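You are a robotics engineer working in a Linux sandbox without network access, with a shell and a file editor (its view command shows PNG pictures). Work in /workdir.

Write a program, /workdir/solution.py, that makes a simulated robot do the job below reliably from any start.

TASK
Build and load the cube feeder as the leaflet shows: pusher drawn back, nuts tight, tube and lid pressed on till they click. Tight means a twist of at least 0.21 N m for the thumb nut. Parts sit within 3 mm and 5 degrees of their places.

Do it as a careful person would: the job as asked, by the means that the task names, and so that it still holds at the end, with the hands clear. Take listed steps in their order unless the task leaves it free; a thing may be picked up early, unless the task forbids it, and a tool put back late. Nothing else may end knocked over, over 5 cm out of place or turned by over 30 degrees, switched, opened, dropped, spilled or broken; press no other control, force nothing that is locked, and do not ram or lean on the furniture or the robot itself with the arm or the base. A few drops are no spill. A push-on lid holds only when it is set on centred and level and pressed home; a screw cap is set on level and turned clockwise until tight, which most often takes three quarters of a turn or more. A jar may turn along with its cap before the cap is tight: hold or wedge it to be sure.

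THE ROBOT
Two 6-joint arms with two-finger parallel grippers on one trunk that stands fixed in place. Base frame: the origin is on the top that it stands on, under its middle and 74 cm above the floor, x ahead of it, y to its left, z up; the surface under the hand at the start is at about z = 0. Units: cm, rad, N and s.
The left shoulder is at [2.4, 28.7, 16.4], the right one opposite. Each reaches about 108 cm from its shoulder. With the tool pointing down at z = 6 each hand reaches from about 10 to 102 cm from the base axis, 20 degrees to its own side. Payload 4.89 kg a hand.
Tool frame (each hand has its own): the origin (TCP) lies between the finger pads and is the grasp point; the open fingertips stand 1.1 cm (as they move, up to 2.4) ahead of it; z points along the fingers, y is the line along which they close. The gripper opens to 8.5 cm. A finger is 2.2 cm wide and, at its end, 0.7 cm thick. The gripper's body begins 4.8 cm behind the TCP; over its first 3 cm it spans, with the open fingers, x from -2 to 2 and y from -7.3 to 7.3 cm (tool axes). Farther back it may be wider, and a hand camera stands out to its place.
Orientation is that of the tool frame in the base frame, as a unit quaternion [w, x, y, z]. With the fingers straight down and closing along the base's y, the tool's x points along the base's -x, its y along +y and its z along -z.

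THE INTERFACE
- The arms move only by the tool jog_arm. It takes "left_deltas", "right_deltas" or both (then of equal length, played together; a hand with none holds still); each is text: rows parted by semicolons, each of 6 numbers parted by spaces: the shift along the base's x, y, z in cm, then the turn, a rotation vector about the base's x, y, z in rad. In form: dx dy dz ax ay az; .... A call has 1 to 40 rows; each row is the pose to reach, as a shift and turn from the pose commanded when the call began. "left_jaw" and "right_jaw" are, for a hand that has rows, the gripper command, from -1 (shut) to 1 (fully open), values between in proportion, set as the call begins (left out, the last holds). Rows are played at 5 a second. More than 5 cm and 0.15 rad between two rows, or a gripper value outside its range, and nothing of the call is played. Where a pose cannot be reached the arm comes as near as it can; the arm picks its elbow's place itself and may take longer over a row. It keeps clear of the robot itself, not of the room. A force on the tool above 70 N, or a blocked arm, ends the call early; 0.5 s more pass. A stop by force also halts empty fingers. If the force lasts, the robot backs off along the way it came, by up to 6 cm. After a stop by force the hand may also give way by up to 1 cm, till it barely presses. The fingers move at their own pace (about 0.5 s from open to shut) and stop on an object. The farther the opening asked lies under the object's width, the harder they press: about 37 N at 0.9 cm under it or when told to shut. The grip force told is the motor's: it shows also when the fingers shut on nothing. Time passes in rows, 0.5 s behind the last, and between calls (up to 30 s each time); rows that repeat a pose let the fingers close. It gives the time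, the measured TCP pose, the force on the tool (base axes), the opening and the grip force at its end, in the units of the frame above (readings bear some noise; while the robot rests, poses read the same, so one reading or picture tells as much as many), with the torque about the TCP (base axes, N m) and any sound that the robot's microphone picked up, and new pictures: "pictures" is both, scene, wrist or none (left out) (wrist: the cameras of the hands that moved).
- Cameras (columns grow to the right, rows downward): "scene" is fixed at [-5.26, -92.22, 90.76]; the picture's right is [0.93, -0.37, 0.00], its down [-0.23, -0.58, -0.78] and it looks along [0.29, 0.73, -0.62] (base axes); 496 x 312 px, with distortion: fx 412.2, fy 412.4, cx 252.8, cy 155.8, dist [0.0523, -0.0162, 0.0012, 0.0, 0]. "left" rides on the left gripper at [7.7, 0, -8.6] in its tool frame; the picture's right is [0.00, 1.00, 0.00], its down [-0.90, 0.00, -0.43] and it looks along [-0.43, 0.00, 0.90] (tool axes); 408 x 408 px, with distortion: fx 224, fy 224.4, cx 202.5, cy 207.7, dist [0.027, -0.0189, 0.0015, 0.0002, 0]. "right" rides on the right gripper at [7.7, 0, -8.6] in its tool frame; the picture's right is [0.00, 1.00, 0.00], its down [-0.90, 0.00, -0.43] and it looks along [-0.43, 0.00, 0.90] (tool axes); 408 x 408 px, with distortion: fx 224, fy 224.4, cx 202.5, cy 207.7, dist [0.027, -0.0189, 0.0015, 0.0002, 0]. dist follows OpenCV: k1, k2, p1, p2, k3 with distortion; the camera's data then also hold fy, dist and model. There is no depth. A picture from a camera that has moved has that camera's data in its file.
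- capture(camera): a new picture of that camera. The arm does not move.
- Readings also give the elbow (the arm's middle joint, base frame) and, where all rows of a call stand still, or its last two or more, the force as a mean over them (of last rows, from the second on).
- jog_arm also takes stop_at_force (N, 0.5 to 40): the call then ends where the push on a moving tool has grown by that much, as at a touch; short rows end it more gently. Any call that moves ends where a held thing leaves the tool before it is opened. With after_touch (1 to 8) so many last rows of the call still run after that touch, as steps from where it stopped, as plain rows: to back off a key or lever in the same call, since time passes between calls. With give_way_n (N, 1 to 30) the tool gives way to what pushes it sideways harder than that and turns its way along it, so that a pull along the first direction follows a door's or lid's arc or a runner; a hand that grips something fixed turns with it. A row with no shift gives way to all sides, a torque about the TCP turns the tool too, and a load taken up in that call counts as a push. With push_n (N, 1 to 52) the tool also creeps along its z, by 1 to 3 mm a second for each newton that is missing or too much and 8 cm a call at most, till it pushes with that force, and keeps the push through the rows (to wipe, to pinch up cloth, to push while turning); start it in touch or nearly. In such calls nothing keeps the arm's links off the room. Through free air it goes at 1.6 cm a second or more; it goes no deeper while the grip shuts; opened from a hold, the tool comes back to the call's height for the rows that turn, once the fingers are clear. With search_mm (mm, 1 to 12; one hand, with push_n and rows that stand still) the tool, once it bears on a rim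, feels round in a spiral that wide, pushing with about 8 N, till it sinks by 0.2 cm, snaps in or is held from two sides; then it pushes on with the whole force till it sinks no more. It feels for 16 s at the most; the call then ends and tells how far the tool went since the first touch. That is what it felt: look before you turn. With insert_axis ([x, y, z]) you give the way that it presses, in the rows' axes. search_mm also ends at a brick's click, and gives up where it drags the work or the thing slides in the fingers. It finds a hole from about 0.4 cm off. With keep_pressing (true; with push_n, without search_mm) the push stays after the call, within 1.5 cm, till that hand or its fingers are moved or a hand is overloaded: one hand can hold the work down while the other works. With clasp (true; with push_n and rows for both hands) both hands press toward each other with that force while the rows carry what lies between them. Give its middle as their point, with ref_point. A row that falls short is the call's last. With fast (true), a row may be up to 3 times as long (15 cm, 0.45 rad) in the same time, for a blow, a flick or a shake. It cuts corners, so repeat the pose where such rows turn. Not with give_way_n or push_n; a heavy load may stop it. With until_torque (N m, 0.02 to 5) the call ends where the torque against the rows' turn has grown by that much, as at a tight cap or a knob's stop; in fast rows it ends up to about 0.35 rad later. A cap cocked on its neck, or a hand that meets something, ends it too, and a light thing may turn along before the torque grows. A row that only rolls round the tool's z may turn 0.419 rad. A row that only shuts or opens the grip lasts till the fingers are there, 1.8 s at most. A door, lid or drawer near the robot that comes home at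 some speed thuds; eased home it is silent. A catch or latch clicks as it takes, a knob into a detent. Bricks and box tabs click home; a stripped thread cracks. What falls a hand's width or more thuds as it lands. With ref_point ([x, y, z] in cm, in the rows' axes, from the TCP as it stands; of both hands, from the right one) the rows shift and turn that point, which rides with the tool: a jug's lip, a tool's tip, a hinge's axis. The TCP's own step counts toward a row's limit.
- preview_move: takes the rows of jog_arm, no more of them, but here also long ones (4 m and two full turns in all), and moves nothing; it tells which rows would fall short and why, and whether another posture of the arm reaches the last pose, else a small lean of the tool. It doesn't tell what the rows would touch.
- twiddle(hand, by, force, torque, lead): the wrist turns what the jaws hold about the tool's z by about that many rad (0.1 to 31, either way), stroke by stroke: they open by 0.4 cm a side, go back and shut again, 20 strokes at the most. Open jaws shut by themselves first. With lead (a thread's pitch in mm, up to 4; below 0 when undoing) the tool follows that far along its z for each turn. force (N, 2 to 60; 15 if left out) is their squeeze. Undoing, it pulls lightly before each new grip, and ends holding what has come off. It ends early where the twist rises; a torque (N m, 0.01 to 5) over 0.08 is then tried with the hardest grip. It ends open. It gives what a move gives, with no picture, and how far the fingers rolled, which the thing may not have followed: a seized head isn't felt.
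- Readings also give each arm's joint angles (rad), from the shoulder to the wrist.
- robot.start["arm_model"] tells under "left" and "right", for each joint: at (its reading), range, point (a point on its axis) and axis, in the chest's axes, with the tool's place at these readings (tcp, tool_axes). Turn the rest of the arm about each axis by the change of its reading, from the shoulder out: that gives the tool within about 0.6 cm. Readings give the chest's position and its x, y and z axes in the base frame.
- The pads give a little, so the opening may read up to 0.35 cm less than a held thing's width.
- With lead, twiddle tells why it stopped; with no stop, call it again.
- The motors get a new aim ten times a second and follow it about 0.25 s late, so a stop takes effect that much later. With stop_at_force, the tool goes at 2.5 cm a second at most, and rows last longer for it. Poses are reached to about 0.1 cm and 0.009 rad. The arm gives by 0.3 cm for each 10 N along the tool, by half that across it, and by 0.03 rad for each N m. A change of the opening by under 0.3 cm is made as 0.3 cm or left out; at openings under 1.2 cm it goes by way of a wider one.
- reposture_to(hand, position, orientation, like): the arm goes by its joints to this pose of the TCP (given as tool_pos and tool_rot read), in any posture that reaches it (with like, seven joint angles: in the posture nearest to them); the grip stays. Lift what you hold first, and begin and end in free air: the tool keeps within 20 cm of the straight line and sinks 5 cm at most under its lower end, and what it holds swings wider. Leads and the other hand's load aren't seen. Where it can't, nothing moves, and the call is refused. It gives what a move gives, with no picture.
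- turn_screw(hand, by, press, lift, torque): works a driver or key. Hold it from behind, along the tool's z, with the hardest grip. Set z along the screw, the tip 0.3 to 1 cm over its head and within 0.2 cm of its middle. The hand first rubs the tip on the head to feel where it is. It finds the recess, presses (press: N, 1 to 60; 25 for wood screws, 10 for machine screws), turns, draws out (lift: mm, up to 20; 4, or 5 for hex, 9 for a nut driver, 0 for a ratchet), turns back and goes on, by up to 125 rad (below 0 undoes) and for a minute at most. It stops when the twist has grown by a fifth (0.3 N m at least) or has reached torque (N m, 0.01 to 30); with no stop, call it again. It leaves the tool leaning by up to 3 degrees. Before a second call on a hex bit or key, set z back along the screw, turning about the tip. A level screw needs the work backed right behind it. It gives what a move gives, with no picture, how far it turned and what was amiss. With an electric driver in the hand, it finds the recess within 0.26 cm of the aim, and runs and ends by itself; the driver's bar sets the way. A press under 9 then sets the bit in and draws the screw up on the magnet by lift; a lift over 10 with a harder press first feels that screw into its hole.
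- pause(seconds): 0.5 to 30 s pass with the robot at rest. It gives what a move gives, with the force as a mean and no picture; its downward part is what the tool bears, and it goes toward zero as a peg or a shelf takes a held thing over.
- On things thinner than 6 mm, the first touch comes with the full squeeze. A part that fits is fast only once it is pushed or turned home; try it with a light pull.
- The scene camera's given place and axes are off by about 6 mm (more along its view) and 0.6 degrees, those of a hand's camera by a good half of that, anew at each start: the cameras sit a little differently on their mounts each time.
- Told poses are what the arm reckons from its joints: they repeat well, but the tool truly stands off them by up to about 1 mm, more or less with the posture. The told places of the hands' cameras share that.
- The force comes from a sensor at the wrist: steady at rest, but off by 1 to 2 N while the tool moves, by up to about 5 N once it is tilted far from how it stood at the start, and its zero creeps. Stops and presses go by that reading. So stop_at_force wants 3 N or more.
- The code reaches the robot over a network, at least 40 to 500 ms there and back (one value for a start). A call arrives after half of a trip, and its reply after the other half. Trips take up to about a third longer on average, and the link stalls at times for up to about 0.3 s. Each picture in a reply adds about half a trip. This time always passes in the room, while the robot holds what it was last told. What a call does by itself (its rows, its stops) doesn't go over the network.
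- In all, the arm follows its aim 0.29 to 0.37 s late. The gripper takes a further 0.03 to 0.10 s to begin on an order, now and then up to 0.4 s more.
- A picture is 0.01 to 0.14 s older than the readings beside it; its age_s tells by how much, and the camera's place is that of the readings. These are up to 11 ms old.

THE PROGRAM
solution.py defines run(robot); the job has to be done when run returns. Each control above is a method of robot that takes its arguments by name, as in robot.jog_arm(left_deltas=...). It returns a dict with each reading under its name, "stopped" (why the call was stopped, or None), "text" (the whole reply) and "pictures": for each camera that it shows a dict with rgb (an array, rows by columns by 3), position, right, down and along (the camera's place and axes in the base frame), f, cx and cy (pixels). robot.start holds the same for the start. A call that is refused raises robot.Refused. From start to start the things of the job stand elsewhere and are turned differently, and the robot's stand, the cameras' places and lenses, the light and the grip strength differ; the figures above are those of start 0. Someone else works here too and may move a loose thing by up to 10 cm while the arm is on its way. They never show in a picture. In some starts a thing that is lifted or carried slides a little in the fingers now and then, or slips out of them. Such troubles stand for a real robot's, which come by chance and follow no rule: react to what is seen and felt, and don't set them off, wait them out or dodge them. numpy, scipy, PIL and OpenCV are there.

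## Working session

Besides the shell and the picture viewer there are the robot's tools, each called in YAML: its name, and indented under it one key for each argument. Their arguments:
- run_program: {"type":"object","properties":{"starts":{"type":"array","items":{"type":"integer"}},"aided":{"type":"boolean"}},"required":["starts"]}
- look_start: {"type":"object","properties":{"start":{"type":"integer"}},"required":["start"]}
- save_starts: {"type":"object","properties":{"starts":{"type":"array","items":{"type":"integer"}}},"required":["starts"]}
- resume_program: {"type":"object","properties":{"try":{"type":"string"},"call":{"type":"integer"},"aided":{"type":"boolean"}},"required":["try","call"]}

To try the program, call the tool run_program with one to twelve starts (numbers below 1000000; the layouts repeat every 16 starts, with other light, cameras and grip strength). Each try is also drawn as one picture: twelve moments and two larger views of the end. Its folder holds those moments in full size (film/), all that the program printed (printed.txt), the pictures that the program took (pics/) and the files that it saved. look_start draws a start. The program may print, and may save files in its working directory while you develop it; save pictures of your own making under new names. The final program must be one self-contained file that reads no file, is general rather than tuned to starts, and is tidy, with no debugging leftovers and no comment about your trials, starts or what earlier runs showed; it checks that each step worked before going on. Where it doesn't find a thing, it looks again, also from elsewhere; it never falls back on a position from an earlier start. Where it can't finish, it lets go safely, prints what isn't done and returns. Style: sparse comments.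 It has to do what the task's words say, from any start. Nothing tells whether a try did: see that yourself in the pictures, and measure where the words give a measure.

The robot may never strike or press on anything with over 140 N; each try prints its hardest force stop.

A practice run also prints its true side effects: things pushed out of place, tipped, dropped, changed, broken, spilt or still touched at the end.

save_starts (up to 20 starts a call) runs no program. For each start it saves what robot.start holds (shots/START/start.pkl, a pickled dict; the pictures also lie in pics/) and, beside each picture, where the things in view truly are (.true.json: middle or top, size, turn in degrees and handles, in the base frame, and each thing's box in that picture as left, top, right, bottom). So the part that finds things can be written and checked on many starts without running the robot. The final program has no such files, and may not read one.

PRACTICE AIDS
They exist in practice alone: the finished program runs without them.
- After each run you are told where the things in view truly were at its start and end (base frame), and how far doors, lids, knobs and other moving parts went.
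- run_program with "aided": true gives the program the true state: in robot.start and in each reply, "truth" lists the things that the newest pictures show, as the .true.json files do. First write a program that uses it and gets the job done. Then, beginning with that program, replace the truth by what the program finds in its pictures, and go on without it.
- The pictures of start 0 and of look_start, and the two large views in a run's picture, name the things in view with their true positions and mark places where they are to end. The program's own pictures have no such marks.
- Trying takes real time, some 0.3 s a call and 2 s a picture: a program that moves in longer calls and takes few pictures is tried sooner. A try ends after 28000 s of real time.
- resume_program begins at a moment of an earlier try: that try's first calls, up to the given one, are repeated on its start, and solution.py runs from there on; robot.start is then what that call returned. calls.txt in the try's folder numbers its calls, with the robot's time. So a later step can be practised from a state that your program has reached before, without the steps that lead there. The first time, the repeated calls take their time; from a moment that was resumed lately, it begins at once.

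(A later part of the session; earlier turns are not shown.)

```bash
cd /workdir/dev && cat p3_motion.py
```

```text
# ---------------------------------------------------------------- arms

class Trouble(Exception):
    """A step did not go as planned and may be tried again."""


def screw(point, axis, angle):
    T = np.eye(4)
    T[:3, :3] = cv2.Rodrigues(axis * angle)[0]
    T[:3, 3] = point - T[:3, :3] @ point
    return T


def least_distance(A, B):
    return np.linalg.norm(A[:, None] - B[None], axis=2).min()


def rods(*points):
    return np.vstack([np.linspace(a, b, 12) for a, b in zip(points, points[1:])])


def upper_links(joints):
    return rods(joints[0] * (1, 1, 0), joints[0], joints[1], joints[2] + joints[1] - joints[0])


MAST = rods(np.zeros(3), 30 * UP, 60 * UP)
HAND_TIPS = [(8, 0, -10), (0, 6, -5), (0, -6, -5), (0, 4, 0), (0, -4, 0), (0, 0, -14)]


class Arm:
    def __init__(self, robot, side, readings):
        self.robot, self.side, self.readings, self.eye = robot, side, readings, Eye()
        self.sign = 1 if side == "left" else -1
        self.part = self.grasp = self.grip = None
        self.calibrated = False
        self.missed = []
        model = robot.start["arm_model"][side]
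        chest = pose(robot.start["chest position"])
        chest[:3, :3] = np.array(robot.start["chest axes"], float).T
        self.live = [i for i, axis in enumerate(model["axis"]) if norm(axis) > 0.5]
        self.points = apply(chest, np.array(model["point"])[self.live])
        self.axes = np.array([chest[:3, :3] @ model["axis"][i] / norm(model["axis"][i]) for i in self.live])
        self.q0, self.range = np.array(model["at"])[self.live], np.array(model["range"])[self.live]
        self.tool0 = self.tool
        self.roll_sign = np.sign(self.axes[-1] @ self.tool0[:3, 2])
        self.rest = placed(DOWN, (40, self.sign * 44, 30))
        self.neighbour = upper_links(self.forward(self.inverse(self.rest))[2]) * (1, -1, 1)

    def reading(self, name):
        return self.readings[f"{self.side}_{name}"]

    @property
    def tool(self):
        w, x, y, z = self.reading("tool_rot")
        return pose(self.reading("tool_pos"), Rotation.from_quat([x, y, z, w]).as_rotvec())

    @property
    def width(self):
        return float(np.clip(self.reading("grip_width"), 0, FULL_OPEN))

    @property
    def force(self):
        return np.array(self.reading("force"), float)

    @property
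    def joints(self):
        return np.array(self.reading("joint angles"), float)[self.live]

    @property
    def holding(self):
        return self.part is not None and self.width > self.grasp.width - 0.6 and self.reading("finger_force") > 5

    def forward(self, q):
        T, columns = np.eye(4), []
        for point, axis, angle in zip(self.points, self.axes, q - self.q0):
            columns.append((apply(T, point), T[:3, :3] @ axis))
            T = T @ screw(point, axis, angle)
        T = T @ self.tool0
        points, axes = map(np.array, zip(*columns))
        return T, np.c_[np.cross(axes, T[:3, 3] - points) / 30, axes].T, points

    def inverse(self, goal):
        q = self.q0.copy()
        q[-1] += self.roll_sign * yaw_of(inv(self.tool0) @ goal)
        for _ in range(30):
            T, J, _ = self.forward(q)
            error = np.r_[(goal[:3, 3] - T[:3, 3]) / 30, turn_between(T, goal)]
            if norm(error) < 2e-3:
                q[-1] = wrap(q[-1])
                return q
            step = np.linalg.solve(J.T @ J + 1e-3 * np.eye(6), J.T @ error)
            q += step / max(1, np.abs(step).max() / 0.4)
        return None

    def clear_of_robot(self, q, spare):
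        tool, _, joints = self.forward(q)
        own, wrist, hand = upper_links(joints), rods(*joints[3:]), apply(tool, HAND_TIPS)
        return all(least_distance(A, B) > least + spare for A, B, least in (
            (wrist[12:], own[:12], 19.6), (wrist[:12], own[:12], 15.5), (hand, own, 11.5), (wrist, MAST, 10),
            (hand, MAST, 9), (wrist, self.neighbour, 18), (hand, self.neighbour, 12.5)))

    def solve(self, goal, spare=0.6, roll_margin=0.25):
        """Joint angles for this tool pose in the arm's own posture, or None where it cannot be taken."""
        if any(norm(goal[:3, 3] - T[:3, 3]) < 3 and norm(turn_between(goal, T)) < 0.25 for T in self.missed):
            return None
        q = self.inverse(goal)
        if q is None or abs(np.sin(q[4])) < 0.35 or q[3] > 3.0:
            return None
        margin = np.r_[np.full(5, 0.02 + 0.04 * spare), roll_margin]
        within = (q > self.range[:, 0] + margin) & (q < self.range[:, 1] - margin)
        return q if within.all() and self.clear_of_robot(q, spare) else None

    def call(self, control, **arguments):
        try:
            reply = getattr(self.robot, control)(**arguments)
        except self.robot.Refused as refusal:
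            raise Trouble(f"{control} was refused: {refusal}")
        self.readings.update(reply)
        return reply

    def play(self, deltas, width=None, **options):
        if width is not None:
            options[f"{self.side}_jaw"] = float(np.clip(2 * width / FULL_OPEN - 1, -1, 1))
        rows = ";".join(" ".join(f"{v:.4f}" for v in row) for row in deltas)
        return self.call("jog_arm", **{f"{self.side}_deltas": rows}, **options)

    def jog(self, goals, width=None, **options):
        start = self.tool
        return self.play([np.r_[T[:3, 3] - start[:3, 3], turn_between(start, T)] for T in goals], width, **options)

    def line(self, A, B, roll=0.0, stride=4.0):
        """Poses from A to B, on which the wrist's last joint takes the given roll."""
        unrolled = B @ rot_z(-roll)
        turn = norm(turn_between(A, unrolled)) + abs(roll)
        n = int(np.ceil(max(norm(B[:3, 3] - A[:3, 3]) / stride, turn / 0.135, 1)))
        return [blend(A, unrolled, s) @ rot_z(s * roll) for s in np.arange(1, n + 1) / n]

    def follow(self, goals, width=None):
        goals = list(goals)
        while goals:
            start, n = self.tool, min(len(goals), 40)
            if norm(goals[0][:3, 3] - start[:3, 3]) > 4.9 or norm(turn_between(start, goals[0])) > 0.148:
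                goals = self.line(start, goals[0]) + goals[1:]
                continue
            stopped = self.jog(goals[:n], width)["stopped"]
            if stopped:
                raise Trouble(f"the {self.side} arm was stopped: {stopped}")
            goals = goals[n:]

    def move(self, goal, width=None, stride=4.0):
        self.follow(self.line(self.tool, goal, stride=stride), width)

    def back_off(self, distance):
        self.move(self.tool @ pose((0, 0, -distance)), stride=1.5)

    def set_width(self, width):
        self.follow([self.tool] * 2, width)

    def feel(self, goal, force, stride=0.3):
        """Goes toward goal till the tool meets that force; tells whether it did."""
        stride = max(stride, norm(goal[:3, 3] - self.tool[:3, 3]) / 38)
        stopped = self.jog(self.line(self.tool, goal, stride=stride), stop_at_force=force)["stopped"]
        if stopped and "force" not in stopped:
            raise Trouble(f"the {self.side} arm was stopped: {stopped}")
        return bool(stopped)

    def press(self, force, seconds=1.0, **options):
        return self.play(np.zeros((int(5 * seconds), 6)), push_n=force, **options)

    def roll(self, angle, shift=np.zeros(3), sink=0.0, width=None, **options):
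        """Shifts while the fingers move, then rolls about the tool's own axis."""
        axis, n = self.tool[:3, 2], int(np.ceil(abs(angle) / 0.4))
        shares = np.r_[np.zeros(0 if width is None else 3), np.arange(1, n + 1) / n]
        return self.play([np.r_[shift + s * sink * axis, s * angle * axis] for s in shares], width, **options)

    def roll_left(self):
        """How far the wrist can still roll clockwise."""
        return self.range[-1, 1] - 0.12 - self.roll_sign * self.joints[-1]

    def settle(self, goal, point=(0, 0, 0), tolerance=0.035):
        """Trims the pose till this point of the tool stands over its goal."""
        for trial in range(6):
            error = apply(goal, point) - apply(self.tool, point)
            turn = turn_between(self.tool, goal)
            if norm(error[:2]) < tolerance + 0.006 * trial and abs(error[2]) < 0.12 and norm(turn) < 0.008:
                return
            gain = 1.0 if norm(error) > 0.15 else 0.7
            step = np.r_[gain * error, turn * (norm(turn) > 0.005)]
            self.move(nudged(self.tool, apply(self.tool, point), step), stride=1.0)

    def look(self):
        picture = self.call("capture", camera=self.side)["pictures"][self.side]
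        return View(picture, self.tool, self.width, self.eye)


# ---------------------------------------------------------------- what is in the way

BOARD = Shape([box(-BOARD_SIZE[0] / 2, BOARD_SIZE[0] / 2, -BOARD_SIZE[1] / 2, BOARD_SIZE[1] / 2, 0, BOARD_TOP)], step=0.6)
LEAFLET = Shape([Solid(np.array([[-0.2, -1], [20, -1], [14, 27], [13, 27], [-0.2, 0.5]]), -21.5, 21.5)], step=9)


class Bench:
    """Where things are, and how near a set of points comes to them."""

    def __init__(self):
        self.parts = kit_parts()
        self.board = self.leaflet = self.base = None
        self.clutter = np.zeros((len(MAP_X), len(MAP_Y)), np.float32)

    def assembly(self, without=None):
        return [(BASE, self.base)] + [(p.shape, p.pose) for p in self.parts.values() if p.fitted and p is not without]

    def things(self, without=None):
        things = [(p.shape, p.pose) for p in self.parts.values() if p.pose is not None and p is not without]
        if self.base is not None:
            things.append((BASE, self.base))
        if self.leaflet is not None:
            things.append((LEAFLET, self.leaflet @ rot_x(PI / 2)))
        return things

    def ground_gap(self, X):
        gap = X[:, 2]
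        return gap if self.board is None else np.minimum(gap, BOARD.distance(apply(inv(self.board), X)))

    def gap(self, X, without=None):
        """Each point's distance from the nearest thing, the table and the board aside; 3 at most."""
        cells = np.round((X[:, :2] - cell_point(0, 0)) / CELL).astype(int)
        cells = np.clip(cells, 0, np.array(self.clutter.shape) - 1)
        heights = self.clutter[cells[:, 0], cells[:, 1]]
        gap = np.where(heights > 0, np.minimum(X[:, 2] - heights, 3.0), 3.0)
        for shape, T in self.things(without):
            local = apply(inv(T), X)
            near = np.linalg.norm(local - shape.middle, axis=1) < shape.radius + 3
            if near.any():
                gap[near] = np.minimum(gap[near], shape.distance(local[near]))
        return gap

    def room(self, T, points, without=None):
        """The hand's distance from the ground and from things, with more asked for its body."""
        X, extra = apply(T, points), np.clip(-0.2 * (points[:, 2] + 1), 0, 0.8)
        return (self.ground_gap(X) - extra).min(), (self.gap(X, without) - extra).min()

    def off_board(self, point):
        return (np.abs(apply(inv(self.board), (*point[:2], 0))[:2]) - np.array(BOARD_SIZE) / 2).max()

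    def level_at(self, point):
        return BOARD_TOP if self.off_board(point) < 0 else 0.0

    def in_work_area(self, point):
        if self.off_board(point) > 16:
            return False
        x, y, _ = apply(inv(self.leaflet), point)
        return abs(y) > 21 or x < 0.5 * point[2] - 0.5

    def note_clutter(self, views):
        """Takes whatever is neither table, board nor part of the kit as standing in the way."""
        ground, seen = ground_map(views, ["wood", "board"], 0.6)
        cells = np.argwhere(seen & (ground < 0.3))
        X = np.c_[cell_point(*cells.T).T, np.zeros(len(cells))]
        known = BOARD.distance(apply(inv(self.board), X + 0.6 * UP)) < 1
        for view in views:
            drawn = sum(view.draw(shape.all_solids, T) for shape, T in self.things())
            known |= view.lookup(cv2.dilate(drawn, np.ones((7, 7), np.uint8)), view.project(X + 0.6 * UP)) > 0
        mask = np.zeros(ground.shape, np.uint8)
        mask[tuple(cells[~known].T)] = 1
        depth = cv2.distanceTransform(cv2.morphologyEx(mask, cv2.MORPH_OPEN, np.ones((2, 2), np.uint8)), cv2.DIST_L2, 3)
        heights = np.where(depth > 0, np.clip(3.5 * (depth * CELL - 0.6), 1.4, 8), 0).astype(np.float32)
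        self.clutter = cv2.dilate(heights, np.ones((3, 3), np.uint8))


# ---------------------------------------------------------------- grasps

X_AXIS, Y_AXIS = np.eye(3)[:2]


class Grasp:
    """The pads close along axis on a point of the part; their tips pass it by depth along approach."""

    def __init__(self, point, axis, width, approach, depth, play=0.8):
        self.width, self.depth = width, depth
        self.opening = min(width + 2 * play, FULL_OPEN)
        self.play = play
        self.tool = pose(np.asarray(point, float) + (depth - reach_of(width)) * approach)
        self.tool[:3, :3] = np.c_[np.cross(axis, approach), axis, approach]


def round_axes(n):
    return [R[:3, 0] for R in spins(n)]


def fitting_grasps(part):
    """Grasps from straight above, with which the part can be put in its place."""
    point, axes, width, depth = {
        PUSHER: ((-2.4, 0, 2.6), [Y_AXIS, -Y_AXIS], 2.8, 1.0),
        BRIDGE: ((0, 0, 1.4), round_axes(4), 4.2, 0.42),
        NUT: ((0, 0, 1.1), round_axes(24)[1::2], 2.9, 0.4),
        TUBE: ((0, 0, 6.1), round_axes(4), 4.0, 0.9),
        CUBE: ((0, 0, 2.0), round_axes(4), 2.5, 0.5),
        LID: ((0, 0, 0.7), round_axes(4), 4.7, 0.45)}[part.shape]
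    return [Grasp(point, axis, width, -UP, depth, play) for play in (0.9, 0.45) for axis in axes]


def pinches(part):
    """Every pair of faces that the pads can hold: their middle, their normal and their distance."""
    return {
        PUSHER: [((-1.5, 0, 1.3), Y_AXIS, 2.8), ((-2.72, 0, 3.4), Y_AXIS, 2.8), ((-2.72, 0, 3.8), X_AXIS, 1.55),
                 ((0, 0, 1.3), X_AXIS, 7.0), ((0.8, 0, 1.2), UP, 2.4)],
        BRIDGE: [((0, 0, 1.4), X_AXIS, 4.2), ((0, 0, 1.4), Y_AXIS, 4.2)]
        + [((0, y, 0.4), X_AXIS, 4.8) for y in (0, -3.8, 3.8)] + [((0, y, 0.4), UP, 0.8) for y in (-4, 4)],
        NUT: [((0, 0, 1.0), axis, 2.9) for axis in round_axes(24)[1:12:2]] + [((0, 0, 0.75), UP, 1.5)],
        TUBE: [((0, 0, z), axis, w) for axis in (X_AXIS, Y_AXIS) for z, w in ((6.1, 4.0), (3.3, 3.3), (1.2, 3.3))],
        CUBE: [((0, 0, 1.25), axis, 2.5) for axis in (X_AXIS, Y_AXIS, UP)],
        LID: [((0, 0, 0.6), axis, 4.7) for axis in (X_AXIS, Y_AXIS)]
        + [((0, 0, 1.9), axis, 1.85) for axis in round_axes(8)[:4]]}[part.shape]


def handling_grasps(part, most_lean):
    """Grasps from all round each pinch, for setting a part down elsewhere or another way up."""
    for point, axis, width in pinches(part):
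        first = X_AXIS if abs(axis[2]) > 0.5 else -UP
        shut = hand_points(width + 0.25)
        for lean, depth in itertools.product(np.radians(np.arange(0, 360, 15)), (1.0, 0.6, 0.3, 0.05)):
            approach = pose(turn=axis * lean)[:3, :3] @ first
            grasp = Grasp(point, axis, width, approach, depth)
            if lean_of(part.pose @ grasp.tool) < most_lean and part.shape.distance(apply(grasp.tool, shut)).min() > 0.02:
                for sense, play in itertools.product((1, -1), (0.8, 0.4)):
                    yield Grasp(point, sense * axis, width, approach, depth, play)


def lean_of(tool):
    return PI - tilt_of(tool)
```

```bash
cd /workdir/dev && head -c 29000 p4_task.py
```

```text
# ---------------------------------------------------------------- the job

ORDER = ("pusher", "bridge", "first nut", "second nut", "tube", "red cube", "yellow cube", "green cube", "lid")
PUSHER_BACK, PUSHER_ENTRY = -3.87, 0.55
PITCH, NUT_TORQUE = 0.125, 0.32
LID_DEPTH = 0.7
HELD = (0.005, 0.05, 0.5, 0.003, 0.01, 0.005)


def note(*words):
    print(*words)


class Hands:
    """Moves the arms about without touching anything."""

    def __init__(self, robot):
        readings = dict(robot.start)
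        self.arms = {side: Arm(robot, side, readings) for side in ("left", "right")}
        self.bench = Bench()
        self.parts = self.bench.parts
        self.busy = None

    def outline(self, arm, width):
        points = hand_points(round(width, 1))
        return points if arm.part is None else np.vstack([points, apply(arm.grip, arm.part.shape.points[::3])])

    def route(self, arm, start, goal, roll, width):
        """Poses from start to goal that climb over whatever lies between. A load is carried low."""
        points = self.outline(arm, max(arm.width, width or 0))
        far = norm(goal[:2, 3] - start[:2, 3]) > 4 or norm(turn_between(start, goal)) > 0.3
        floor = 0 if not far else 2.7 if arm.part else 7.5
        level = placed(goal, (*goal[:2, 3], start[2, 3]))
        poses = [start] + arm.line(start, level, roll, 3.0)
        ends = np.array([start[2, 3], goal[2, 3]])
        lows = np.full(len(poses), ends.min()) if arm.part else np.linspace(*ends, len(poses))
        heights = []
        for T, z in zip(poses, lows):
            z = max(z, floor - (points @ T[2, :3]).min())
            while z < 40 and self.bench.room(placed(T, (*T[:2, 3], z)), points, arm.part)[1] < 0.5 + 0.7 * far:
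                z += 0.7
            heights.append(z)
        heights[0], heights[-1] = max(heights[0], ends[0]), max(heights[-1], ends[1])
        apart = np.abs(np.subtract.outer(range(len(poses)), range(len(poses))))
        heights = (np.array(heights) - 3.0 * np.maximum(apart - 1, 0)).max(1)
        poses = [placed(T, (*T[:2, 3], z)) for T, z in zip(poses, heights)]
        up = arm.line(start, poses[0]) if heights[0] > ends[0] + 0.1 else []
        down = poses[-1:] + arm.line(poses[-1], goal, stride=2.5) if heights[-1] > ends[1] + 0.1 else []
        return up + poses[0 if up else 1:] + down

    def travel(self, arm, goal, width=None):
        q = arm.solve(goal, 0, 0.05)
        if q is None:
            raise Trouble(f"the {arm.side} arm cannot reach {goal[:3, 3].round(1)}")
        start, roll = arm.tool, arm.roll_sign * (q[-1] - arm.joints[-1])
        path = self.route(arm, start, goal, roll, width)
        if any(arm.solve(T, -0.5, 0.03) is None for T in path[1:-1:2]):
            path = self.detour(arm, goal, width) or path
        arm.follow(path + [goal], width)
        if norm(arm.tool[:3, 3] - goal[:3, 3]) > 0.3 or norm(turn_between(arm.tool, goal)) > 0.02:
            arm.move(goal)
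        if norm(arm.tool[:3, 3] - goal[:3, 3]) > 0.5 or norm(turn_between(arm.tool, goal)) > 0.04:
            arm.missed.append(goal)
            raise Trouble(f"the {arm.side} arm fell short of {goal[:3, 3].round(1)}")

    def detour(self, arm, goal, width):
        """A way round, farther out from the arm's foot, with the turning done out there."""
        points = self.outline(arm, max(arm.width, width or 0))
        for distance in (8, 15):
            stops = [arm.tool, arm.tool, goal, goal]
            for k in (1, 2):
                out = stops[k][:2, 3] - arm.points[0][:2]
                push = np.clip(25 + distance - norm(out), 0, distance)
                stops[k] = shifted(stops[k], (*(out / norm(out) * push), 2))
                while stops[k][2, 3] < 40 and min(self.bench.room(stops[k], points, arm.part)) < 1.5:
                    stops[k] = shifted(stops[k], UP)
            angles = [arm.joints] + [arm.solve(T, 0, 0.05) for T in stops[1:]]
            if all(q is not None for q in angles):
                path = sum((self.route(arm, A, B, arm.roll_sign * (b[-1] - a[-1]), width)
                            for A, B, a, b in zip(stops, stops[1:], angles, angles[1:])), [])
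                if all(arm.solve(T, -0.5, 0.03) is not None for T in path[1:-1:2]):
                    note("detour", distance)
                    return path
        note("no detour")
        return None

    def take_turn(self, arm):
        """Gets the other arm out of the way."""
        if self.busy is not arm:
            other = next(other for other in self.arms.values() if other is not arm)
            self.travel(other, other.rest)
            self.busy = arm

    def leaning(self, arm, point, lean):
        """A turn that leans the hand's top away from the arm's foot."""
        out = np.r_[point[:2] - arm.points[0][:2], 0]
        return pose(turn=lean * np.cross(UP, out / norm(out)))

    def view_poses(self, arm, point, offsets, yaw):
        """Tool poses that put the camera at these offsets from a point, turned as near to yaw as can be reached."""
        points = self.outline(arm, arm.width if arm.part else FULL_OPEN)
        for rise, lean, turn in itertools.product((0, 4, 9), (0, 0.3, 0.55), (0, 0.6, -0.6, 1.3, -1.3, 2.1, -2.1, PI)):
            R = self.leaning(arm, point, lean) @ rot_z(yaw + turn)
            poses = [placed(R @ DOWN, point + apply(R, offset + rise * UP) - apply(R @ DOWN, CAMERA[:3, 3]))
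                     for offset in offsets]
            if all(min(self.bench.room(T, points, arm.part)) > 1.0 and arm.solve(T) is not None for T in poses):
                return poses
        raise Trouble(f"the {arm.side} camera cannot get a view of {point.round(1)}")

    def look_at(self, arm, point, offsets, yaw=0.0):
        self.take_turn(arm)
        views = []
        for T in self.view_poses(arm, np.asarray(point, float), np.array(offsets, float), yaw):
            self.travel(arm, T, None if arm.part else FULL_OPEN)
            views.append(arm.look())
        return views

    def arms_near(self, point, bias=0.0):
        sides = ("left", "right") if point[1] > self.bench.base[1, 3] / 2 + bias else ("right", "left")
        return [self.arms[side] for side in sides]


class Finder(Hands):
    """Keeps track of where things are."""

    def survey(self, x=36.0, height=42.0):
        R, views = rot_y(0.21) @ DOWN, []
        for side, ys in (("left", (24, 4)), ("right", (-36, -16))):
            arm = self.arms[side]
            if arm.tool[2, 3] < 29:
                self.travel(arm, placed(DOWN, (max(arm.tool[0, 3], 38), arm.tool[1, 3], 31)))
            self.take_turn(arm)
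            for y in ys:
                self.travel(arm, placed(R, (x, y, height) - apply(R, CAMERA[:3, 3])), FULL_OPEN)
                views.append(arm.look())
        return views

    def sight_base(self, views):
        fits = []
        for T in base_guesses(views):
            near = sorted(views, key=lambda v: norm(v.camera[:2, 3] - T[:2, 3]))[:1]
            blockers = [(shape, T @ inv(self.bench.base) @ place) for shape, place in self.bench.assembly()[1:]]
            T = align(BASE, T, near, (5, 4, 3, 2, 1.5), (3, 3, 0.3, 0.01, 0.01, 1), blockers=blockers)
            fits.append((support(BASE, T, near, blockers=blockers), T))
        score, T = max(fits, key=lambda f: f[0], default=(0, None))
        note("base seen", [round(f[0], 2) for f in fits])
        if score < 0.5:
            raise Trouble("the feeder base is not in view")
        self.move_base(placed(T, (*T[:2, 3], BOARD_TOP)))

    def move_base(self, T):
        for part in self.parts.values():
            if part.fitted:
                part.pose = T @ inv(self.bench.base) @ part.pose
        self.bench.base = T

    def track_base(self, views, held=(), spread=FLAT):
        """Updates the base's pose; tells whether it is still about where it was."""
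        blockers = self.bench.assembly()[1:] + list(held)
        T = align(BASE, self.bench.base, views, (6, 4, 3, 2, 1.5, 1.2), spread, blockers=blockers)
        score = support(BASE, T, views, blockers=blockers)
        note("base", round(score, 2), (T[:3, 3] - self.bench.base[:3, 3]).round(3), round(np.degrees(wrap(yaw_of(T) - yaw_of(self.bench.base))), 2))
        if score > 0.5:
            self.move_base(T)
        return score > 0.5

    def find_base(self, arm):
        views = self.look_at(arm, self.bench.base[:3, 3], [(-2, 0, 32)])
        self.sight_base(views)
        views = self.look_at(arm, self.bench.base[:3, 3], [(-1, 4, 28), (-8, -4, 28)])
        if not self.track_base(views, spread=(3, 3, 0.02, 0.01, 0.01, 1)):
            raise Trouble("the feeder base cannot be made out")

    def calibrate_arm(self, arm):
        middle = apply(self.bench.base, (0, 0, 3))
        views = self.look_at(arm, middle, [(-1, 0, 24)])
        for yaw, offset in ((0.0, (-10, 0, 15)), (1.5, (-7, 0, 16)), (-1.5, (-7, 0, 16)), (-2.4, (-4, 0, 17))):
            views += self.look_at(arm, middle, [offset], arm.sign * yaw)
        T = calibrate(arm.eye, BASE, self.bench.base, views, 0.02)
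        scores = [support(BASE, T, [view]) for view in views]
        note("calibrated", arm.side, np.round(scores, 2), arm.eye.mount[:3, 3].round(3),
             np.degrees(turn_between(np.eye(4), arm.eye.mount)).round(2), round(arm.eye.zoom, 4),
             T[:3, 3].round(2), np.degrees(turn_between(np.eye(4), T)).round(2))
        if min(scores) < 0.5:
            arm.eye.mount, arm.eye.zoom = np.eye(4), 1.0
            raise Trouble("the views of the base do not agree")
        arm.calibrated = True
        self.move_base(T)

    def take_stock(self):
        bench = self.bench
        views = self.survey()
        bench.board, bench.leaflet = find_board(views), find_leaflet(views)
        if bench.board is None or bench.leaflet is None:
            raise Trouble("the board or the leaflet is not in view")
        self.sight_base(views)
        for side in ("right", "left"):
            if not self.arms[side].calibrated:
                self.calibrate_arm(self.arms[side])
        bench.board = align(BOARD, find_board(views), views, (4, 3, 2, 1.5), FLAT)
        bench.leaflet = find_leaflet(views)
        note("board", bench.board[:2, 3].round(2), np.degrees(yaw_of(bench.board)).round(1), "leaflet", bench.leaflet[:2, 3].round(1))
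        for part in self.parts.values():
            part.pose = None
        for part in self.parts.values():
            self.sight(part, views, 0.55)
        bench.note_clutter(views)

    def blockers_for(self, part):
        """What may hide the part or pass for it."""
        return [(shape, T) for shape, T in self.bench.things(part) if shape is not LEAFLET]

    def sight(self, part, views, least, near=None):
        """Takes the best match wherever the part's colour shows in the work area, if it is good enough."""
        blockers = self.blockers_for(part)
        shown = [b for b in blockers if part.colour == "dark" or b[0] is not BASE]
        spots = [(view, uv, view.point_at(uv, 2.5)) for view in views for uv in blobs(view, part, shown)]
        spots.sort(key=lambda s: norm(s[2] - s[0].camera[:3, 3]))
        done, found = [], []
        for view, uv, point in spots:
            wanted = self.bench.in_work_area(view.point_at(uv, 2 * part.shape.middle[2]))
            if not wanted or any(norm(point - p) < 1.5 for p in done) or (near is not None and norm(point - near) > 16):
                continue
            done.append(point)
            others = sorted((v for v in views if v is not view and v.sees(point)[0]),
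                            key=lambda v: norm(v.camera[:3, 3] - point))
            score, T = recognise(part, [view] + others[:1], uv, self.bench.level_at(point), shown, 3)
            middle = apply(T, part.shape.middle)
            if self.bench.in_work_area(middle) and self.bench.gap(middle[None], part)[0] > 0:
                found.append((score - 0.1 * sum(norm(middle - p) < 2 for p in part.false_alarms), T))
        found.sort(key=lambda f: -f[0])
        note("sighted", part.name, [(round(float(s), 2), apply(T, part.shape.middle).round(1).tolist(), round(np.degrees(tilt_of(T)))) for s, T in found[:2]])
        if found and found[0][0] > least:
            part.pose = found[0][1]
        return part.pose is not None

    def search(self, part):
        """Looks round where the part was last seen, then over the whole bench from several heights."""
        if part.last_seen is not None:
            spot = np.r_[part.last_seen[:2], BOARD_TOP]
            views = self.look_at(self.arms_near(spot)[0], spot, [(-2, 5, 30), (-6, -5, 30)])
            if self.sight(part, views, 0.62, spot):
                return
        for x, height in ((36.0, 42.0), (28.0, 38.0), (42.0, 46.0)):
            if self.sight(part, self.survey(x, height), 0.55):
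                return
        raise Trouble(f"the {part.name} is nowhere to be seen")

    def lose(self, part, where=None):
        part.last_seen = part.middle if where is None else where
        part.pose, part.fitted = None, False

    def examine(self, arm, part):
        """Measures a loose part from close by, and makes sure of what lies round it."""
        middle = part.middle
        top = apply(part.pose, part.shape.corners)[:, 2].max()
        views = self.look_at(arm, (*middle[:2], top), [(-1, 4.5, 15), (-8, -4.5, 15)])
        blockers = [b for b in self.blockers_for(part) if part.colour == "dark" or b[0] is not BASE]
        centre = apply(part.pose, np.vstack([s.corners for s in part.shape.solids]).mean(0))
        floor = max(self.bench.level_at(middle), apply(part.pose, part.shape.corners)[:, 2].min() - 0.3)
        score, T = recognise(part, views, views[0].project(centre)[0], floor, blockers, 6, part.pose)
        note("examined", part.name, arm.side, round(score, 2), apply(T, part.shape.middle).round(2), np.degrees([yaw_of(T), tilt_of(T)]).round(1))
        if score < 0.62:
            part.false_alarms.append(middle)
            self.lose(part)
            self.sight(part, views, 0.68)
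            raise Trouble(f"the {part.name} is not where it was")
        part.pose = self.steadied(part, T, views, blockers)
        self.check_neighbours(part, views)
        return views

    def check_neighbours(self, part, views):
        others = [p for p in self.parts.values() if p is not part and not p.fitted]
        for other in sorted(others, key=lambda p: p.pose is not None):
            known = other.pose
            if known is not None and all(view.sees(apply(known, other.shape.corners)).all() for view in views[:1]):
                if coverage(other, known, views[:1], self.blockers_for(other)) > 0.15:
                    continue
                note("missing", other.name)
                self.lose(other)
                known = None
            if known is None or norm(other.middle - part.middle) < 20:
                other.pose = None
                if not self.sight_quietly(other, views, part.middle, known):
                    other.pose = known

    def sight_quietly(self, other, views, near, known):
        return False

    def steadied(self, part, T, views, blockers=()):
        """A part that is nearly level lies quite level, and as high as what it lies on."""
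        if tilt_of(T) > 0.07:
            return T
        level = self.bench.level_at(T[:3, 3])
        grounded = abs(T[2, 3] - level) < 0.25
        T = placed(rot_z(yaw_of(T)), (*T[:2, 3], level if grounded else T[2, 3]))
        return align(part.shape, T, views, (2, 1.5, 1.2), (3, 3, 0.006 if grounded else 0.3, 1e-4, 1e-4, 1), blockers=blockers)

    def track(self, part, views, held=(), spread=(1, 1, 0.01, 0.003, 0.003, 0.2)):
        blockers = self.bench.assembly(part) + list(held)
        T = align(part.shape, part.pose, views, (3, 2, 1.5, 1.2), spread, blockers=blockers)
        score = support(part.shape, T, views, blockers=blockers)
        rel = inv(self.bench.base) @ T
        note("tracked", part.name, round(score, 2), (T[:3, 3] - part.pose[:3, 3]).round(3), rel[:3, 3].round(2), np.degrees([yaw_of(rel), tilt_of(rel)]).round(1))
        part.pose = T
        return score


class Handler(Finder):
    """Picks parts up and sets them down."""

    def grasp_room(self, part, grasp, T):
        """How freely the open hand comes down to this grasp on the part lying at T; below 0 if it does not."""
        points, tool = hand_points(grasp.opening), T @ grasp.tool
        drop = reach_of(grasp.width) - reach_of(grasp.opening)
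        least = 1.0
        for z in (drop, -1.5, -3.5):
            ground, things = self.bench.room(tool @ pose((0, 0, z)), points, part)
            least = min(least, 3 * (ground - 0.12), things - 0.2)
            if least < 0:
                break
        return least

    @staticmethod
    def reachable(arm, tool):
        return all(arm.solve(tool @ pose((0, 0, z))) is not None for z in (0, -4))

    def pick(self, arm, part, grasp, views):
        """Checks from just above that the part is still there, takes it and lifts it."""
        self.travel(arm, part.pose @ grasp.tool @ pose((0, 0, -3.5)), grasp.opening)
        view = arm.look()
        T = align(part.shape, part.pose, [view], (4, 3, 2), (1, 1, 0.01, 0.01, 0.01, 0.3), held=True)
        there, moved = support(part.shape, T, [view], held=True), norm(apply(T, part.shape.middle) - part.middle)
        note("above", part.name, round(there, 2), (T[:3, 3] - part.pose[:3, 3]).round(2), "lean", round(np.degrees(lean_of(arm.tool))), "depth", grasp.depth, "w", grasp.width)
        if there < 0.4 or moved > 0.35:
            raise Trouble(f"the {part.name} has moved")
        blockers = [b for b in self.blockers_for(part) if part.colour == "dark" or b[0] is not BASE]
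        T = align(part.shape, part.pose, views + [view], (2, 1.5, 1.2), blockers=blockers)
        part.pose = self.steadied(part, T, views + [view], blockers)
        goal = part.pose @ grasp.tool
        if arm.feel(goal, 6, 0.5) and norm(arm.tool[:3, 3] - goal[:3, 3]) > 0.3:
            raise Trouble(f"the fingers met something beside the {part.name}")
        arm.settle(goal, tolerance=0.07)
        arm.set_width(grasp.width + 0.25)
        arm.set_width(0)
        note("gripped", part.name, arm.width, arm.reading("finger_force"), arm.force)
        if not grasp.width - 0.45 < arm.width < grasp.width + 0.3:
            arm.set_width(max(grasp.opening, arm.width + 0.8))
            raise Trouble(f"the fingers did not close on the {part.name}")
        arm.part, arm.grasp, arm.grip = part, grasp, self.centred(inv(arm.tool) @ part.pose, grasp)
        part.pose = None
        arm.move(shifted(arm.tool, 2.5 * UP), stride=1.0)

    @staticmethod
    def centred(grip, grasp):
        """The pads square and centre the part; only its place between them is kept."""
        error = grip @ grasp.tool
        return pose((error[0, 3], 0, error[2, 3]), (0, turn_between(np.eye(4), error)[1], 0)) @ inv(grasp.tool)

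    def check_grip(self, arm, view):
        """Measures how the part sits between the fingers."""
        part, expected = arm.part, view.tool @ arm.grip
        options = dict(axes=view.tool[:3, :3], anchor=expected, held=True)
        for spread in ((0.5, 0.05, 0.5, 0.003, 0.2, 0.005), HELD):
            T = align(part.shape, expected, [view], (6, 4, 3, 2, 1.5, 1.2), spread, **options)
            score = support(part.shape, T, [view], held=True)
            slide = view.tool[:3, :3].T @ (apply(T, part.shape.middle) - apply(expected, part.shape.middle))
            turn = view.tool[:3, :3].T @ turn_between(expected, T)
            note("in hand", part.name, round(score, 2), slide.round(3), np.degrees(turn).round(2))
        arm.grip = inv(view.tool) @ T

    def release(self, arm, rise=4.0):
        part = arm.part
        part.pose, arm.part = arm.tool @ arm.grip, None
        arm.set_width(arm.grasp.opening)
        arm.back_off(rise)

    def free_spots(self, arm, part, near):
        """Empty places on the board that are easy to reach, best first."""
        grid = np.array([(x, y, BOARD_TOP) for x in np.arange(-9, 9.1, 1.5) for y in np.arange(-24, 24.1, 1.5)])
        need = np.hypot(*np.ptp(part.shape.corners, axis=0)[:2]) / 2 if part.shape is not TUBE else 3.5
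        scored = []
        for point in apply(self.bench.board, grid):
            if self.bench.off_board(point) < -need - 0.5 and norm(point[:2] - arm.points[0][:2]) > 31:
                around = [point + np.r_[xy, z] for xy in polygon(0, 0, need, 8) for z in (0.6, 2)]
                gap = self.bench.gap(np.array(around + [point + UP]), part).min()
                wide = self.bench.gap(point + np.c_[polygon(0, 0, need + 3, 12), np.full(12, 2.0)], part).min()
                if gap > 1.0:
                    scored.append((gap + wide - 0.12 * norm(point - near), point))
        spots = []
        for _, point in sorted(scored, key=lambda s: -s[0]):
            if all(norm(point - other) > 5 for other in spots):
                spots.append(point)
        return spots[:5]

    def landing(self, arm, part, grasp, R, spots, tool):
        """A pose on a free spot, lying as R, to which this grasp can bring the part."""
        yaws = sorted(spins(12), key=lambda S: norm(turn_between(tool, S @ R @ grasp.tool)))
        for spot, S in itertools.product(spots, yaws):
            T = rest_at(part.shape, S @ R, spot, BOARD_TOP)
            if self.grasp_room(part, grasp, T) > 0 and self.reachable(arm, T @ grasp.tool):
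                return T
        return None

    def moving_plan(self, arm, part):
        """A grasp, and a place where it leaves the part upright or at least nearer to it."""
        upright = [S for S in part.symmetries if part.shape is CUBE] or [np.eye(4)]
        sides = [] if tilt_of(part.pose) < 2 else [rot_x(PI / 2), rot_x(-PI / 2), rot_y(PI / 2), rot_y(-PI / 2)]
        spots, options = self.free_spots(arm, part, part.middle), []
        for grasp in handling_grasps(part, 1.25):
            lean = lean_of(part.pose @ grasp.tool)
            for extra, R in [(0, max(upright, key=lambda S: tilt_of(S @ grasp.tool)))] + [(3, R) for R in sides]:
                end_lean = lean_of(R @ grasp.tool)
                if end_lean < 1.25:
                    options.append((extra + lean ** 2 + end_lean ** 2 - 0.6 * min(grasp.depth, 0.8) - 0.4 * grasp.play, grasp, R))
        tried = 0
        for cost, grasp, R in sorted(options, key=lambda o: o[0]):
            tool = part.pose @ grasp.tool
            low = apply(rest_at(part.shape, R, (0, 0), 0) @ grasp.tool, hand_points(grasp.opening))[:, 2].min()
            if low > 0.2 and self.grasp_room(part, grasp, part.pose) > 0 and self.reachable(arm, tool):
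                T = self.landing(arm, part, grasp, R, spots, tool)
                tried += 1
                if T is not None:
                    return grasp, T
                if tried > 6:
                    break
        return None

    def set_down(self, arm, T):
        goal = T @ inv(arm.grip)
        self.travel(arm, shifted(goal, 1.5 * UP))
        arm.feel(shifted(goal, -0.4 * UP), 3.5, 0.25)
        note("set down", arm.part.name, (arm.tool[:3, 3] - goal[:3, 3]).round(2))
        self.release(arm)

    def put_aside(self, arm):
        part = arm.part
        R = arm.tool @ arm.grip
        R = placed(R if tilt_of(R) > 0.5 else rot_z(yaw_of(R)), np.zeros(3))
        T = self.landing(arm, part, arm.grasp, R, self.free_spots(arm, part, arm.tool[:3, 3]), arm.tool)
        if T is None:
            raise Trouble(f"there is no room to put the {part.name} down")
        self.set_down(arm, T)


class Builder(Handler):
    """Puts each part in its place."""

    def place_of(self, part):
        """Where the part is to be brought, and how far above that it first comes near other parts."""
        parts, chute = self.parts, self.bench.base @ pose((CHUTE_X, 0, 0))
        if part.shape is PUSHER:
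            return self.bench.base @ pose((PUSHER_BACK + PUSHER_ENTRY, 0, FLOOR)), BLOCK_TOP - FLOOR
        if part.shape is BRIDGE:
            return chute @ pose((0, 0, BLOCK_TOP)), STUD_TOP - BLOCK_TOP
        if part.shape is NUT:
            return chute @ pose((0, STUD_Y if part.name == "first nut" else -STUD_Y, DECK)), STUD_TOP - DECK
        if part.shape is TUBE:
            return parts["bridge"].pose @ pose((0, 0, DECK - BLOCK_TOP)), 1.0
        depth = 1.3 if part.shape is CUBE else LID_DEPTH
        return parts["tube"].pose @ pose((0, 0, TUBE_HEIGHT - depth)), depth

    def fitting_plan(self, arm, part):
        """The best grasp that both takes the part where it lies and puts it in its place."""
        if tilt_of(part.pose) > 0.07:
            return None
        place, options = self.place_of(part)[0], []
        for grasp in fitting_grasps(part):
            tool = part.pose @ grasp.tool
            room = self.grasp_room(part, grasp, part.pose)
            if room > 0:
                options.append((room + 0.6 * grasp.play + 0.15 * np.cos(yaw_of(tool @ DOWN)), grasp, tool))
        for _, grasp, tool in sorted(options, key=lambda o: -o[0]):
            if not self.reachable(arm, tool):
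                continue
            ends = []
            for S in (S for S in part.symmetries if S[2, 2] > 0.9):
                end = place @ S @ grasp.tool
                q = arm.solve(end)
                if q is not None and self.bench.gap(apply(shifted(end, UP), HAND_BODY), part).min() > 1:
                    ends.append((arm.roll_sign * q[-1] if part.shape is NUT else abs(yaw_of(end @ DOWN)), S, end))
            if part.shape is NUT and len(ends) < 10:
                return None
            if ends:
                return grasp, min(ends, key=lambda e: e[0])[1]
        return None

    def fetch(self, part):
        """Takes the part up as it is to be fitted, after setting it straight if need be."""
        for _ in range(4):
            if part.pose is None:
                self.search(part)
            arms = self.arms_near(part.middle, -6 if part.shape in (PUSHER, BRIDGE, NUT) else 6)
            arm = next((a for a in arms if self.fitting_plan(a, part)), None)
            arm = arm or next((a for a in arms if self.moving_plan(a, part)), arms[0])
            views = self.examine(arm, part)
            plan = self.fitting_plan(arm, part)
            if plan:
                self.pick(arm, part, plan[0], views)
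                return arm, plan[1]
            plan = self.moving_plan(arm, part)
            if plan:
                self.pick(arm, part, plan[0], views)
                self.set_down(arm, plan[1])
        raise Trouble(f"the {part.name} lies where it cannot be taken")

    def line_up(self, arm, symmetry):
        """Brings the held part to just above its place, by a picture that shows both."""
        part = arm.part
        for _ in range(2):
            place, entry = self.place_of(part)
            self.travel(arm, shifted(place @ symmetry, (entry + 1.2) * UP) @ inv(arm.grip))
            view = arm.look()
            self.check_grip(arm, view)
            held = [(part.shape, view.tool @ arm.grip)]
            if self.track_base([view], held):
                break
            self.find_base(arm)
        else:
            raise Trouble("the feeder base is not where it was")
        if part.shape in (TUBE, CUBE, LID):
            self.track(self.parts["bridge" if part.shape is TUBE else "tube"], [view], held)
        place, entry = self.place_of(part)
        goal = place @ symmetry @ inv(arm.grip)
        arm.settle(goal @ pose((0, 0, -entry - 0.45)), arm.grip[:3, 3])
        return goal, entry

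    @staticmethod
    def height_over(arm, goal):
        return -apply(inv(goal), arm.tool[:3, 3])[2]

    def slide_in(self, arm, goal, force, slack):
        """Lowers the held part into its place, feeling for the way in if it catches."""
        arm.feel(goal @ pose((0, 0, 0.3)), 4, 0.25)
        note("lowered", (arm.tool[:3, 3] - goal[:3, 3]).round(2), arm.force)
        if self.height_over(arm, goal) > slack:
            arm.press(force, 1.2)
            note("pressed", (arm.tool[:3, 3] - goal[:3, 3]).round(2), arm.force)
        if self.height_over(arm, goal) > slack:
            reply = arm.press(force, 0.6, search_mm=3)
            note("searched", (arm.tool[:3, 3] - goal[:3, 3]).round(2), arm.force)
        if self.height_over(arm, goal) > slack:
            raise Trouble(f"the {arm.part.name} did not go in")

    def seat_pusher(self, arm, goal):
        self.slide_in(arm, goal, 6, 0.25)
        arm.move(shifted(arm.tool, 0.07 * UP - PUSHER_ENTRY * self.bench.base[:3, 0]), stride=0.3)
        self.release(arm)

    def seat_bridge(self, arm, goal):
        self.slide_in(arm, goal, 9, 0.25)
        self.release(arm)

    def seat_nut(self, arm, goal):
        part = arm.part
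        self.slide_in(arm, goal @ pose((0, 0, -0.65)), 5, 0.25)
        first = self.height_over(arm, goal)
        turned = arm.roll_left()
        arm.
```

```bash
cd /workdir/dev && tail -c +29001 p4_task.py; cat dbg.py x1.py mk.sh lib.py sv.py truth.py
```

```text
roll(turned, push_n=3)
        note("started", round(first, 2), round(self.height_over(arm, goal), 2), round(turned, 2), arm.force)
        part.pose, part.fitted, arm.part = self.place_of(part)[0], True, None
        axis = arm.tool[:3, 3] + 0.015 * arm.force * (1, 1, 0)
        stroke, lowest = 11 * PI / 6, goal[2, 3] + 0.45
        for k in range(4):
            arm.roll(-stroke, width=4.0)
            axis[2] = max(axis[2] - PITCH * stroke / (2 * PI), lowest + 0.12)
            stopped = arm.roll(stroke, axis - arm.tool[:3, 3], PITCH * stroke / (2 * PI), 2.5, until_torque=0.15)["stopped"]
            note("stroke", (arm.tool[:3, 3] - goal[:3, 3]).round(2), arm.joints[-1].round(2), arm.force, arm.reading("ft_torque"), arm.reading("finger_force"))
            if stopped:
                break
        arm.roll(-min(stroke - arm.roll_left(), 4.0), width=4.0)
        arm.move(placed(arm.tool, (*axis[:2], lowest + 0.05)))
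        for _ in range(2):
            stopped = arm.call("twiddle", hand=arm.side, by=20, force=15, torque=NUT_TORQUE, lead=10 * PITCH)["stopped"]
            note("twiddled", (arm.tool[:3, 3] - goal[:3, 3]).round(2))
            if stopped:
                break
        arm.back_off(4)

    def snap_in(self, arm, goal):
        self.slide_in(arm, goal, 28, 0.25)
        arm.press(28, 1.6)
        note("pressed home", (arm.tool[:3, 3] - goal[:3, 3]).round(2), arm.force)
        arm.back_off(0.02 * max(arm.force[2], 0))
        self.release(arm)

    def drop_cube(self, arm, goal):
        part = arm.part
        if arm.feel(goal, 4, 0.25) and self.height_over(arm, goal) > 0.4:
            self.slide_in(arm, goal, 6, 0.4)
        note("cube in", (arm.tool[:3, 3] - goal[:3, 3]).round(2), arm.force)
        self.release(arm)
        below = sum(p.fitted for p in self.parts.values() if p.shape is CUBE)
        part.pose = self.bench.base @ pose((CHUTE_X, 0, FLOOR + below * CUBE_SIZE))

    def fit(self, part):
        arm, symmetry = self.fetch(part)
        goal, entry = self.line_up(arm, symmetry)
        self.checkpoint(part, goal)
        {PUSHER: self.seat_pusher, BRIDGE: self.seat_bridge, NUT: self.seat_nut,
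         TUBE: self.snap_in, CUBE: self.drop_cube, LID: self.snap_in}[part.shape](arm, goal)
        part.fitted = True
        if part.shape is CUBE:
            views = self.look_at(arm, apply(self.parts["tube"].pose, (0, 0, TUBE_HEIGHT)), [(0, 0, 14)])
        else:
            views = [arm.look()]
        self.track_base(views)
        self.track(part, views)
        self.checkpoint(part, None)

    def checkpoint(self, part, goal):
        pass

    def recover(self):
        """Gets the hand free and empty after a step went wrong."""
        arm = self.busy
        if arm is None:
            return
        if arm.part is not None:
            arm.set_width(0)
            if not arm.holding:
                self.lose(arm.part, arm.tool[:3, 3])
                arm.part = None
        if arm.tool[2, 3] < 25:
            arm.back_off(4)
        if arm.part is not None:
            self.put_aside(arm)

    def attempt(self, step, *arguments, tries=7):
        for _ in range(tries):
            try:
                self.recover() if _ else None
                return step(*arguments)
            except Trouble as trouble:
                note("TROUBLE", trouble)
                last = trouble
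        raise last

    def build(self):
        self.attempt(self.take_stock, tries=3)
        for name in ORDER:
            self.attempt(self.fit, self.parts[name])
        self.travel(self.busy, self.busy.rest)


# ==== dev hooks
import pickle as _pk, time as _time
_LOG=[]
_old_look=Arm.look
def _look(self):
    v=_old_look(self); _LOG.append(v); v.n=len(_LOG)-1
    _pk.dump((self.side,self.readings['pictures'][self.side],v.tool,v.width,self.eye.mount,self.eye.zoom,self.eye.tint),open('v%03d.pkl'%v.n,'wb'))
    return v
Arm.look=_look
_NC=[0]; _T=[0]
_old_call=Arm.call
def _call(self,control,**a):
    r=_old_call(self,control,**a); _NC[0]+=1; _T[0]=r.get('time',_T[0])
    extra={k:v for k,v in r.items() if not k.startswith(('left_','right_','chest','left ','right ','stopped')) and k not in('text','pictures','truth','time','taken')}
    st=r.get('stopped') or ''
    if 'changed by as much as was asked' in st: st=''
    if st or extra: note('   >',control,st[:160],extra or '',self.tool[:3,3].round(2),self.force)
    return r
Arm.call=_call
def note(*w): print('[c%d v%d %ds]'%(_NC[0],len(_LOG)-1,_T[0]),*w,flush=True)
_old_support=support
def support(shape,T,views,**o):
    s=_old_support(shape,T,views,**o)
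    if len(views)<=2 and views[0].camera[2,3]<38 and shape in _SH:
        with open('fits.pkl','ab') as f: _pk.dump((_SH[shape],T,[v.n for v in views],s),f)
    return s
_SH={BASE:'BASE',CUBE:'CUBE',PUSHER:'PUSHER',BRIDGE:'BRIDGE',NUT:'NUT',TUBE:'TUBE',LID:'LID'}
def _enc(k,v): return v.name if isinstance(v,Part) else v.__dict__ if k in('eye','grasp') and v is not None else v
def save_state(b,name,extra=None):
    st=dict(bench={k:getattr(b.bench,k) for k in('board','leaflet','base','clutter')},parts={n:{k:v for k,v in p.__dict__.items() if k not in('shape','rests','symmetries')} for n,p in b.parts.items()},
      arms={s:{k:_enc(k,v) for k,v in a.__dict__.items() if k not in('robot','readings')} for s,a in b.arms.items()},busy=b.busy.side,extra=extra)
    _pk.dump(st,open('c%d.state'%_NC[0],'wb'))
def load_state(robot,path):
    st=_pk.load(open(path,'rb')); b=Builder.__new__(Builder); b.bench=Bench(); b.parts=b.bench.parts; b.bench.__dict__.update(st['bench']); b.arms={}; rd=dict(robot.start)
    for n,d in st['parts'].items(): b.parts[n].__dict__.update(d)
    for s,d in st['arms'].items():
        a=Arm.__new__(Arm); a.__dict__.update(d); a.robot,a.readings=robot,rd; a.eye=Eye(); a.eye.__dict__.update(d['eye']); a.part=b.parts.get(d['part']); b.arms[s]=a
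        if d['grasp']: a.grasp=Grasp.__new__(Grasp); a.grasp.__dict__.update(d['grasp'])
    b.busy=b.arms[st['busy']]; b.extra=st['extra']; return b
def _wrap(cls,name):
    old=getattr(cls,name)
    def f(self,*a,**k):
        if self.busy is not None and self.bench.base is not None: save_state(self,name,[x for x in a if isinstance(x,np.ndarray)])
        return old(self,*a,**k)
    setattr(cls,name,f)
for _n in('fit','seat_nut','snap_in','drop_cube','seat_bridge','seat_pusher','recover','line_up'): _wrap(Builder,_n)
def run(robot):
    try: Builder(robot).build()
    except Trouble as t: note('GAVE UP',t)
#!/bin/bash
# mk.sh [extra files]: build a dev solution
cd /workdir/dev; cat p1_geometry.py p2_vision.py p3_motion.py p4_task.py "$@" > ../solution.py; python3 -m py_compile ../solution.py
import sys,pickle,glob,os
exec(open('/workdir/dev/p1_geometry.py').read()); exec(open('/workdir/dev/p2_vision.py').read()); exec(open('/workdir/dev/p3_motion.py').read())
def loadv(run,n):
    side,pic,tool,width,mount,zoom,tint=pickle.load(open(f'{run}/v{n:03d}.pkl','rb'))
    e=Eye(); e.mount,e.zoom,e.tint=mount,zoom,tint
    v=View(pic,tool,width,e); v.rgb=np.asarray(pic['rgb']); v.side=side; return v
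def fits(run):
    out=[]
    try:
        with open(f'{run}/fits.pkl','rb') as f:
            while True: out.append(pickle.load(f))
    except (EOFError,FileNotFoundError): pass
    return out
def overlay(v,items,S=3,crop=None,held=True):
    im=cv2.resize(v.rgb,None,fx=S,fy=S,interpolation=cv2.INTER_CUBIC).copy()
    cols=[(255,0,255),(0,255,0),(255,255,0),(0,255,255),(255,0,0)]
    for k,(sh,T) in enumerate(items):
        X,uv,n=visible_edges(v,sh,T,[],held)
        for p in uv: cv2.circle(im,tuple(np.round((p+.5)*S-.5).astype(int)),1,cols[k%5],-1)
    if crop: im=im[crop[1]*S:crop[3]*S,crop[0]*S:crop[2]*S]
    return im
def save(ims,cols=2,path='/workdir/m.png'):
    h=max(i.shape[0] for i in ims); w=max(i.shape[1] for i in ims); rows=(len(ims)+cols-1)//cols
    o=np.zeros((rows*h,cols*w,3),np.uint8)
    for k,i in enumerate(ims): o[k//cols*h:k//cols*h+i.shape[0],k%cols*w:k%cols*w+i.shape[1]]=i
    cv2.imwrite(path,o[...,::-1])
def rundir(a):
    return a if os.path.isdir(a) else sorted(glob.glob(f'/workdir/runs/{a}*'))[0]
# sv.py run scale cols [crop=x0,y0,x1,y1] [raw] n n n : show views with last fits
from lib import *
run=rundir(sys.argv[1]); S=float(sys.argv[2]); cols=int(sys.argv[3]); F=fits(run); crop=None; raw=False; ims=[]
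for a in sys.argv[4:]:
    if a.startswith('crop='): crop=list(map(int,a[5:].split(','))); continue
    if a=='raw': raw=True; continue
    if a=='fit': raw=False; continue
    n=int(a); v=loadv(run,n); best={}
    for name,T,vs,s in F:
        if n in vs and (name not in best or s>best[name][0] or len(vs)==1): best[name]=(s,T)
    S=int(S) if S==int(S) else S
    im=overlay(v,[] if raw else [(globals()[k],T) for k,(s,T) in best.items()],S,crop)
    cv2.putText(im,a,(4,16),0,.6,(255,255,255),2); ims.append(im)
save(ims,cols)
import json,pickle,numpy as np
def truth(s):
    seen={}
    for c in ('scene','left','right'):
        for x in json.load(open(f'/workdir/shots/{s%16}/pics/000_{c}.true.json'))['things']:
            seen.setdefault((x['name'],str(x.get('centre'))),x)
    return list(seen.values())
```

```bash
cd /workdir/dev && ./mk.sh dbg.py x1.py && ls /workdir/runs
```

```text
002_start7
003_start10
004_start10
005_start10
006_start10
007_start0
007_start1
007_start2
007_start3
007_start4
007_start6
007_start7
007_start8
008_start10
009_start10
010_start10
011_start10
012_start10
013_start10
014_start21
```

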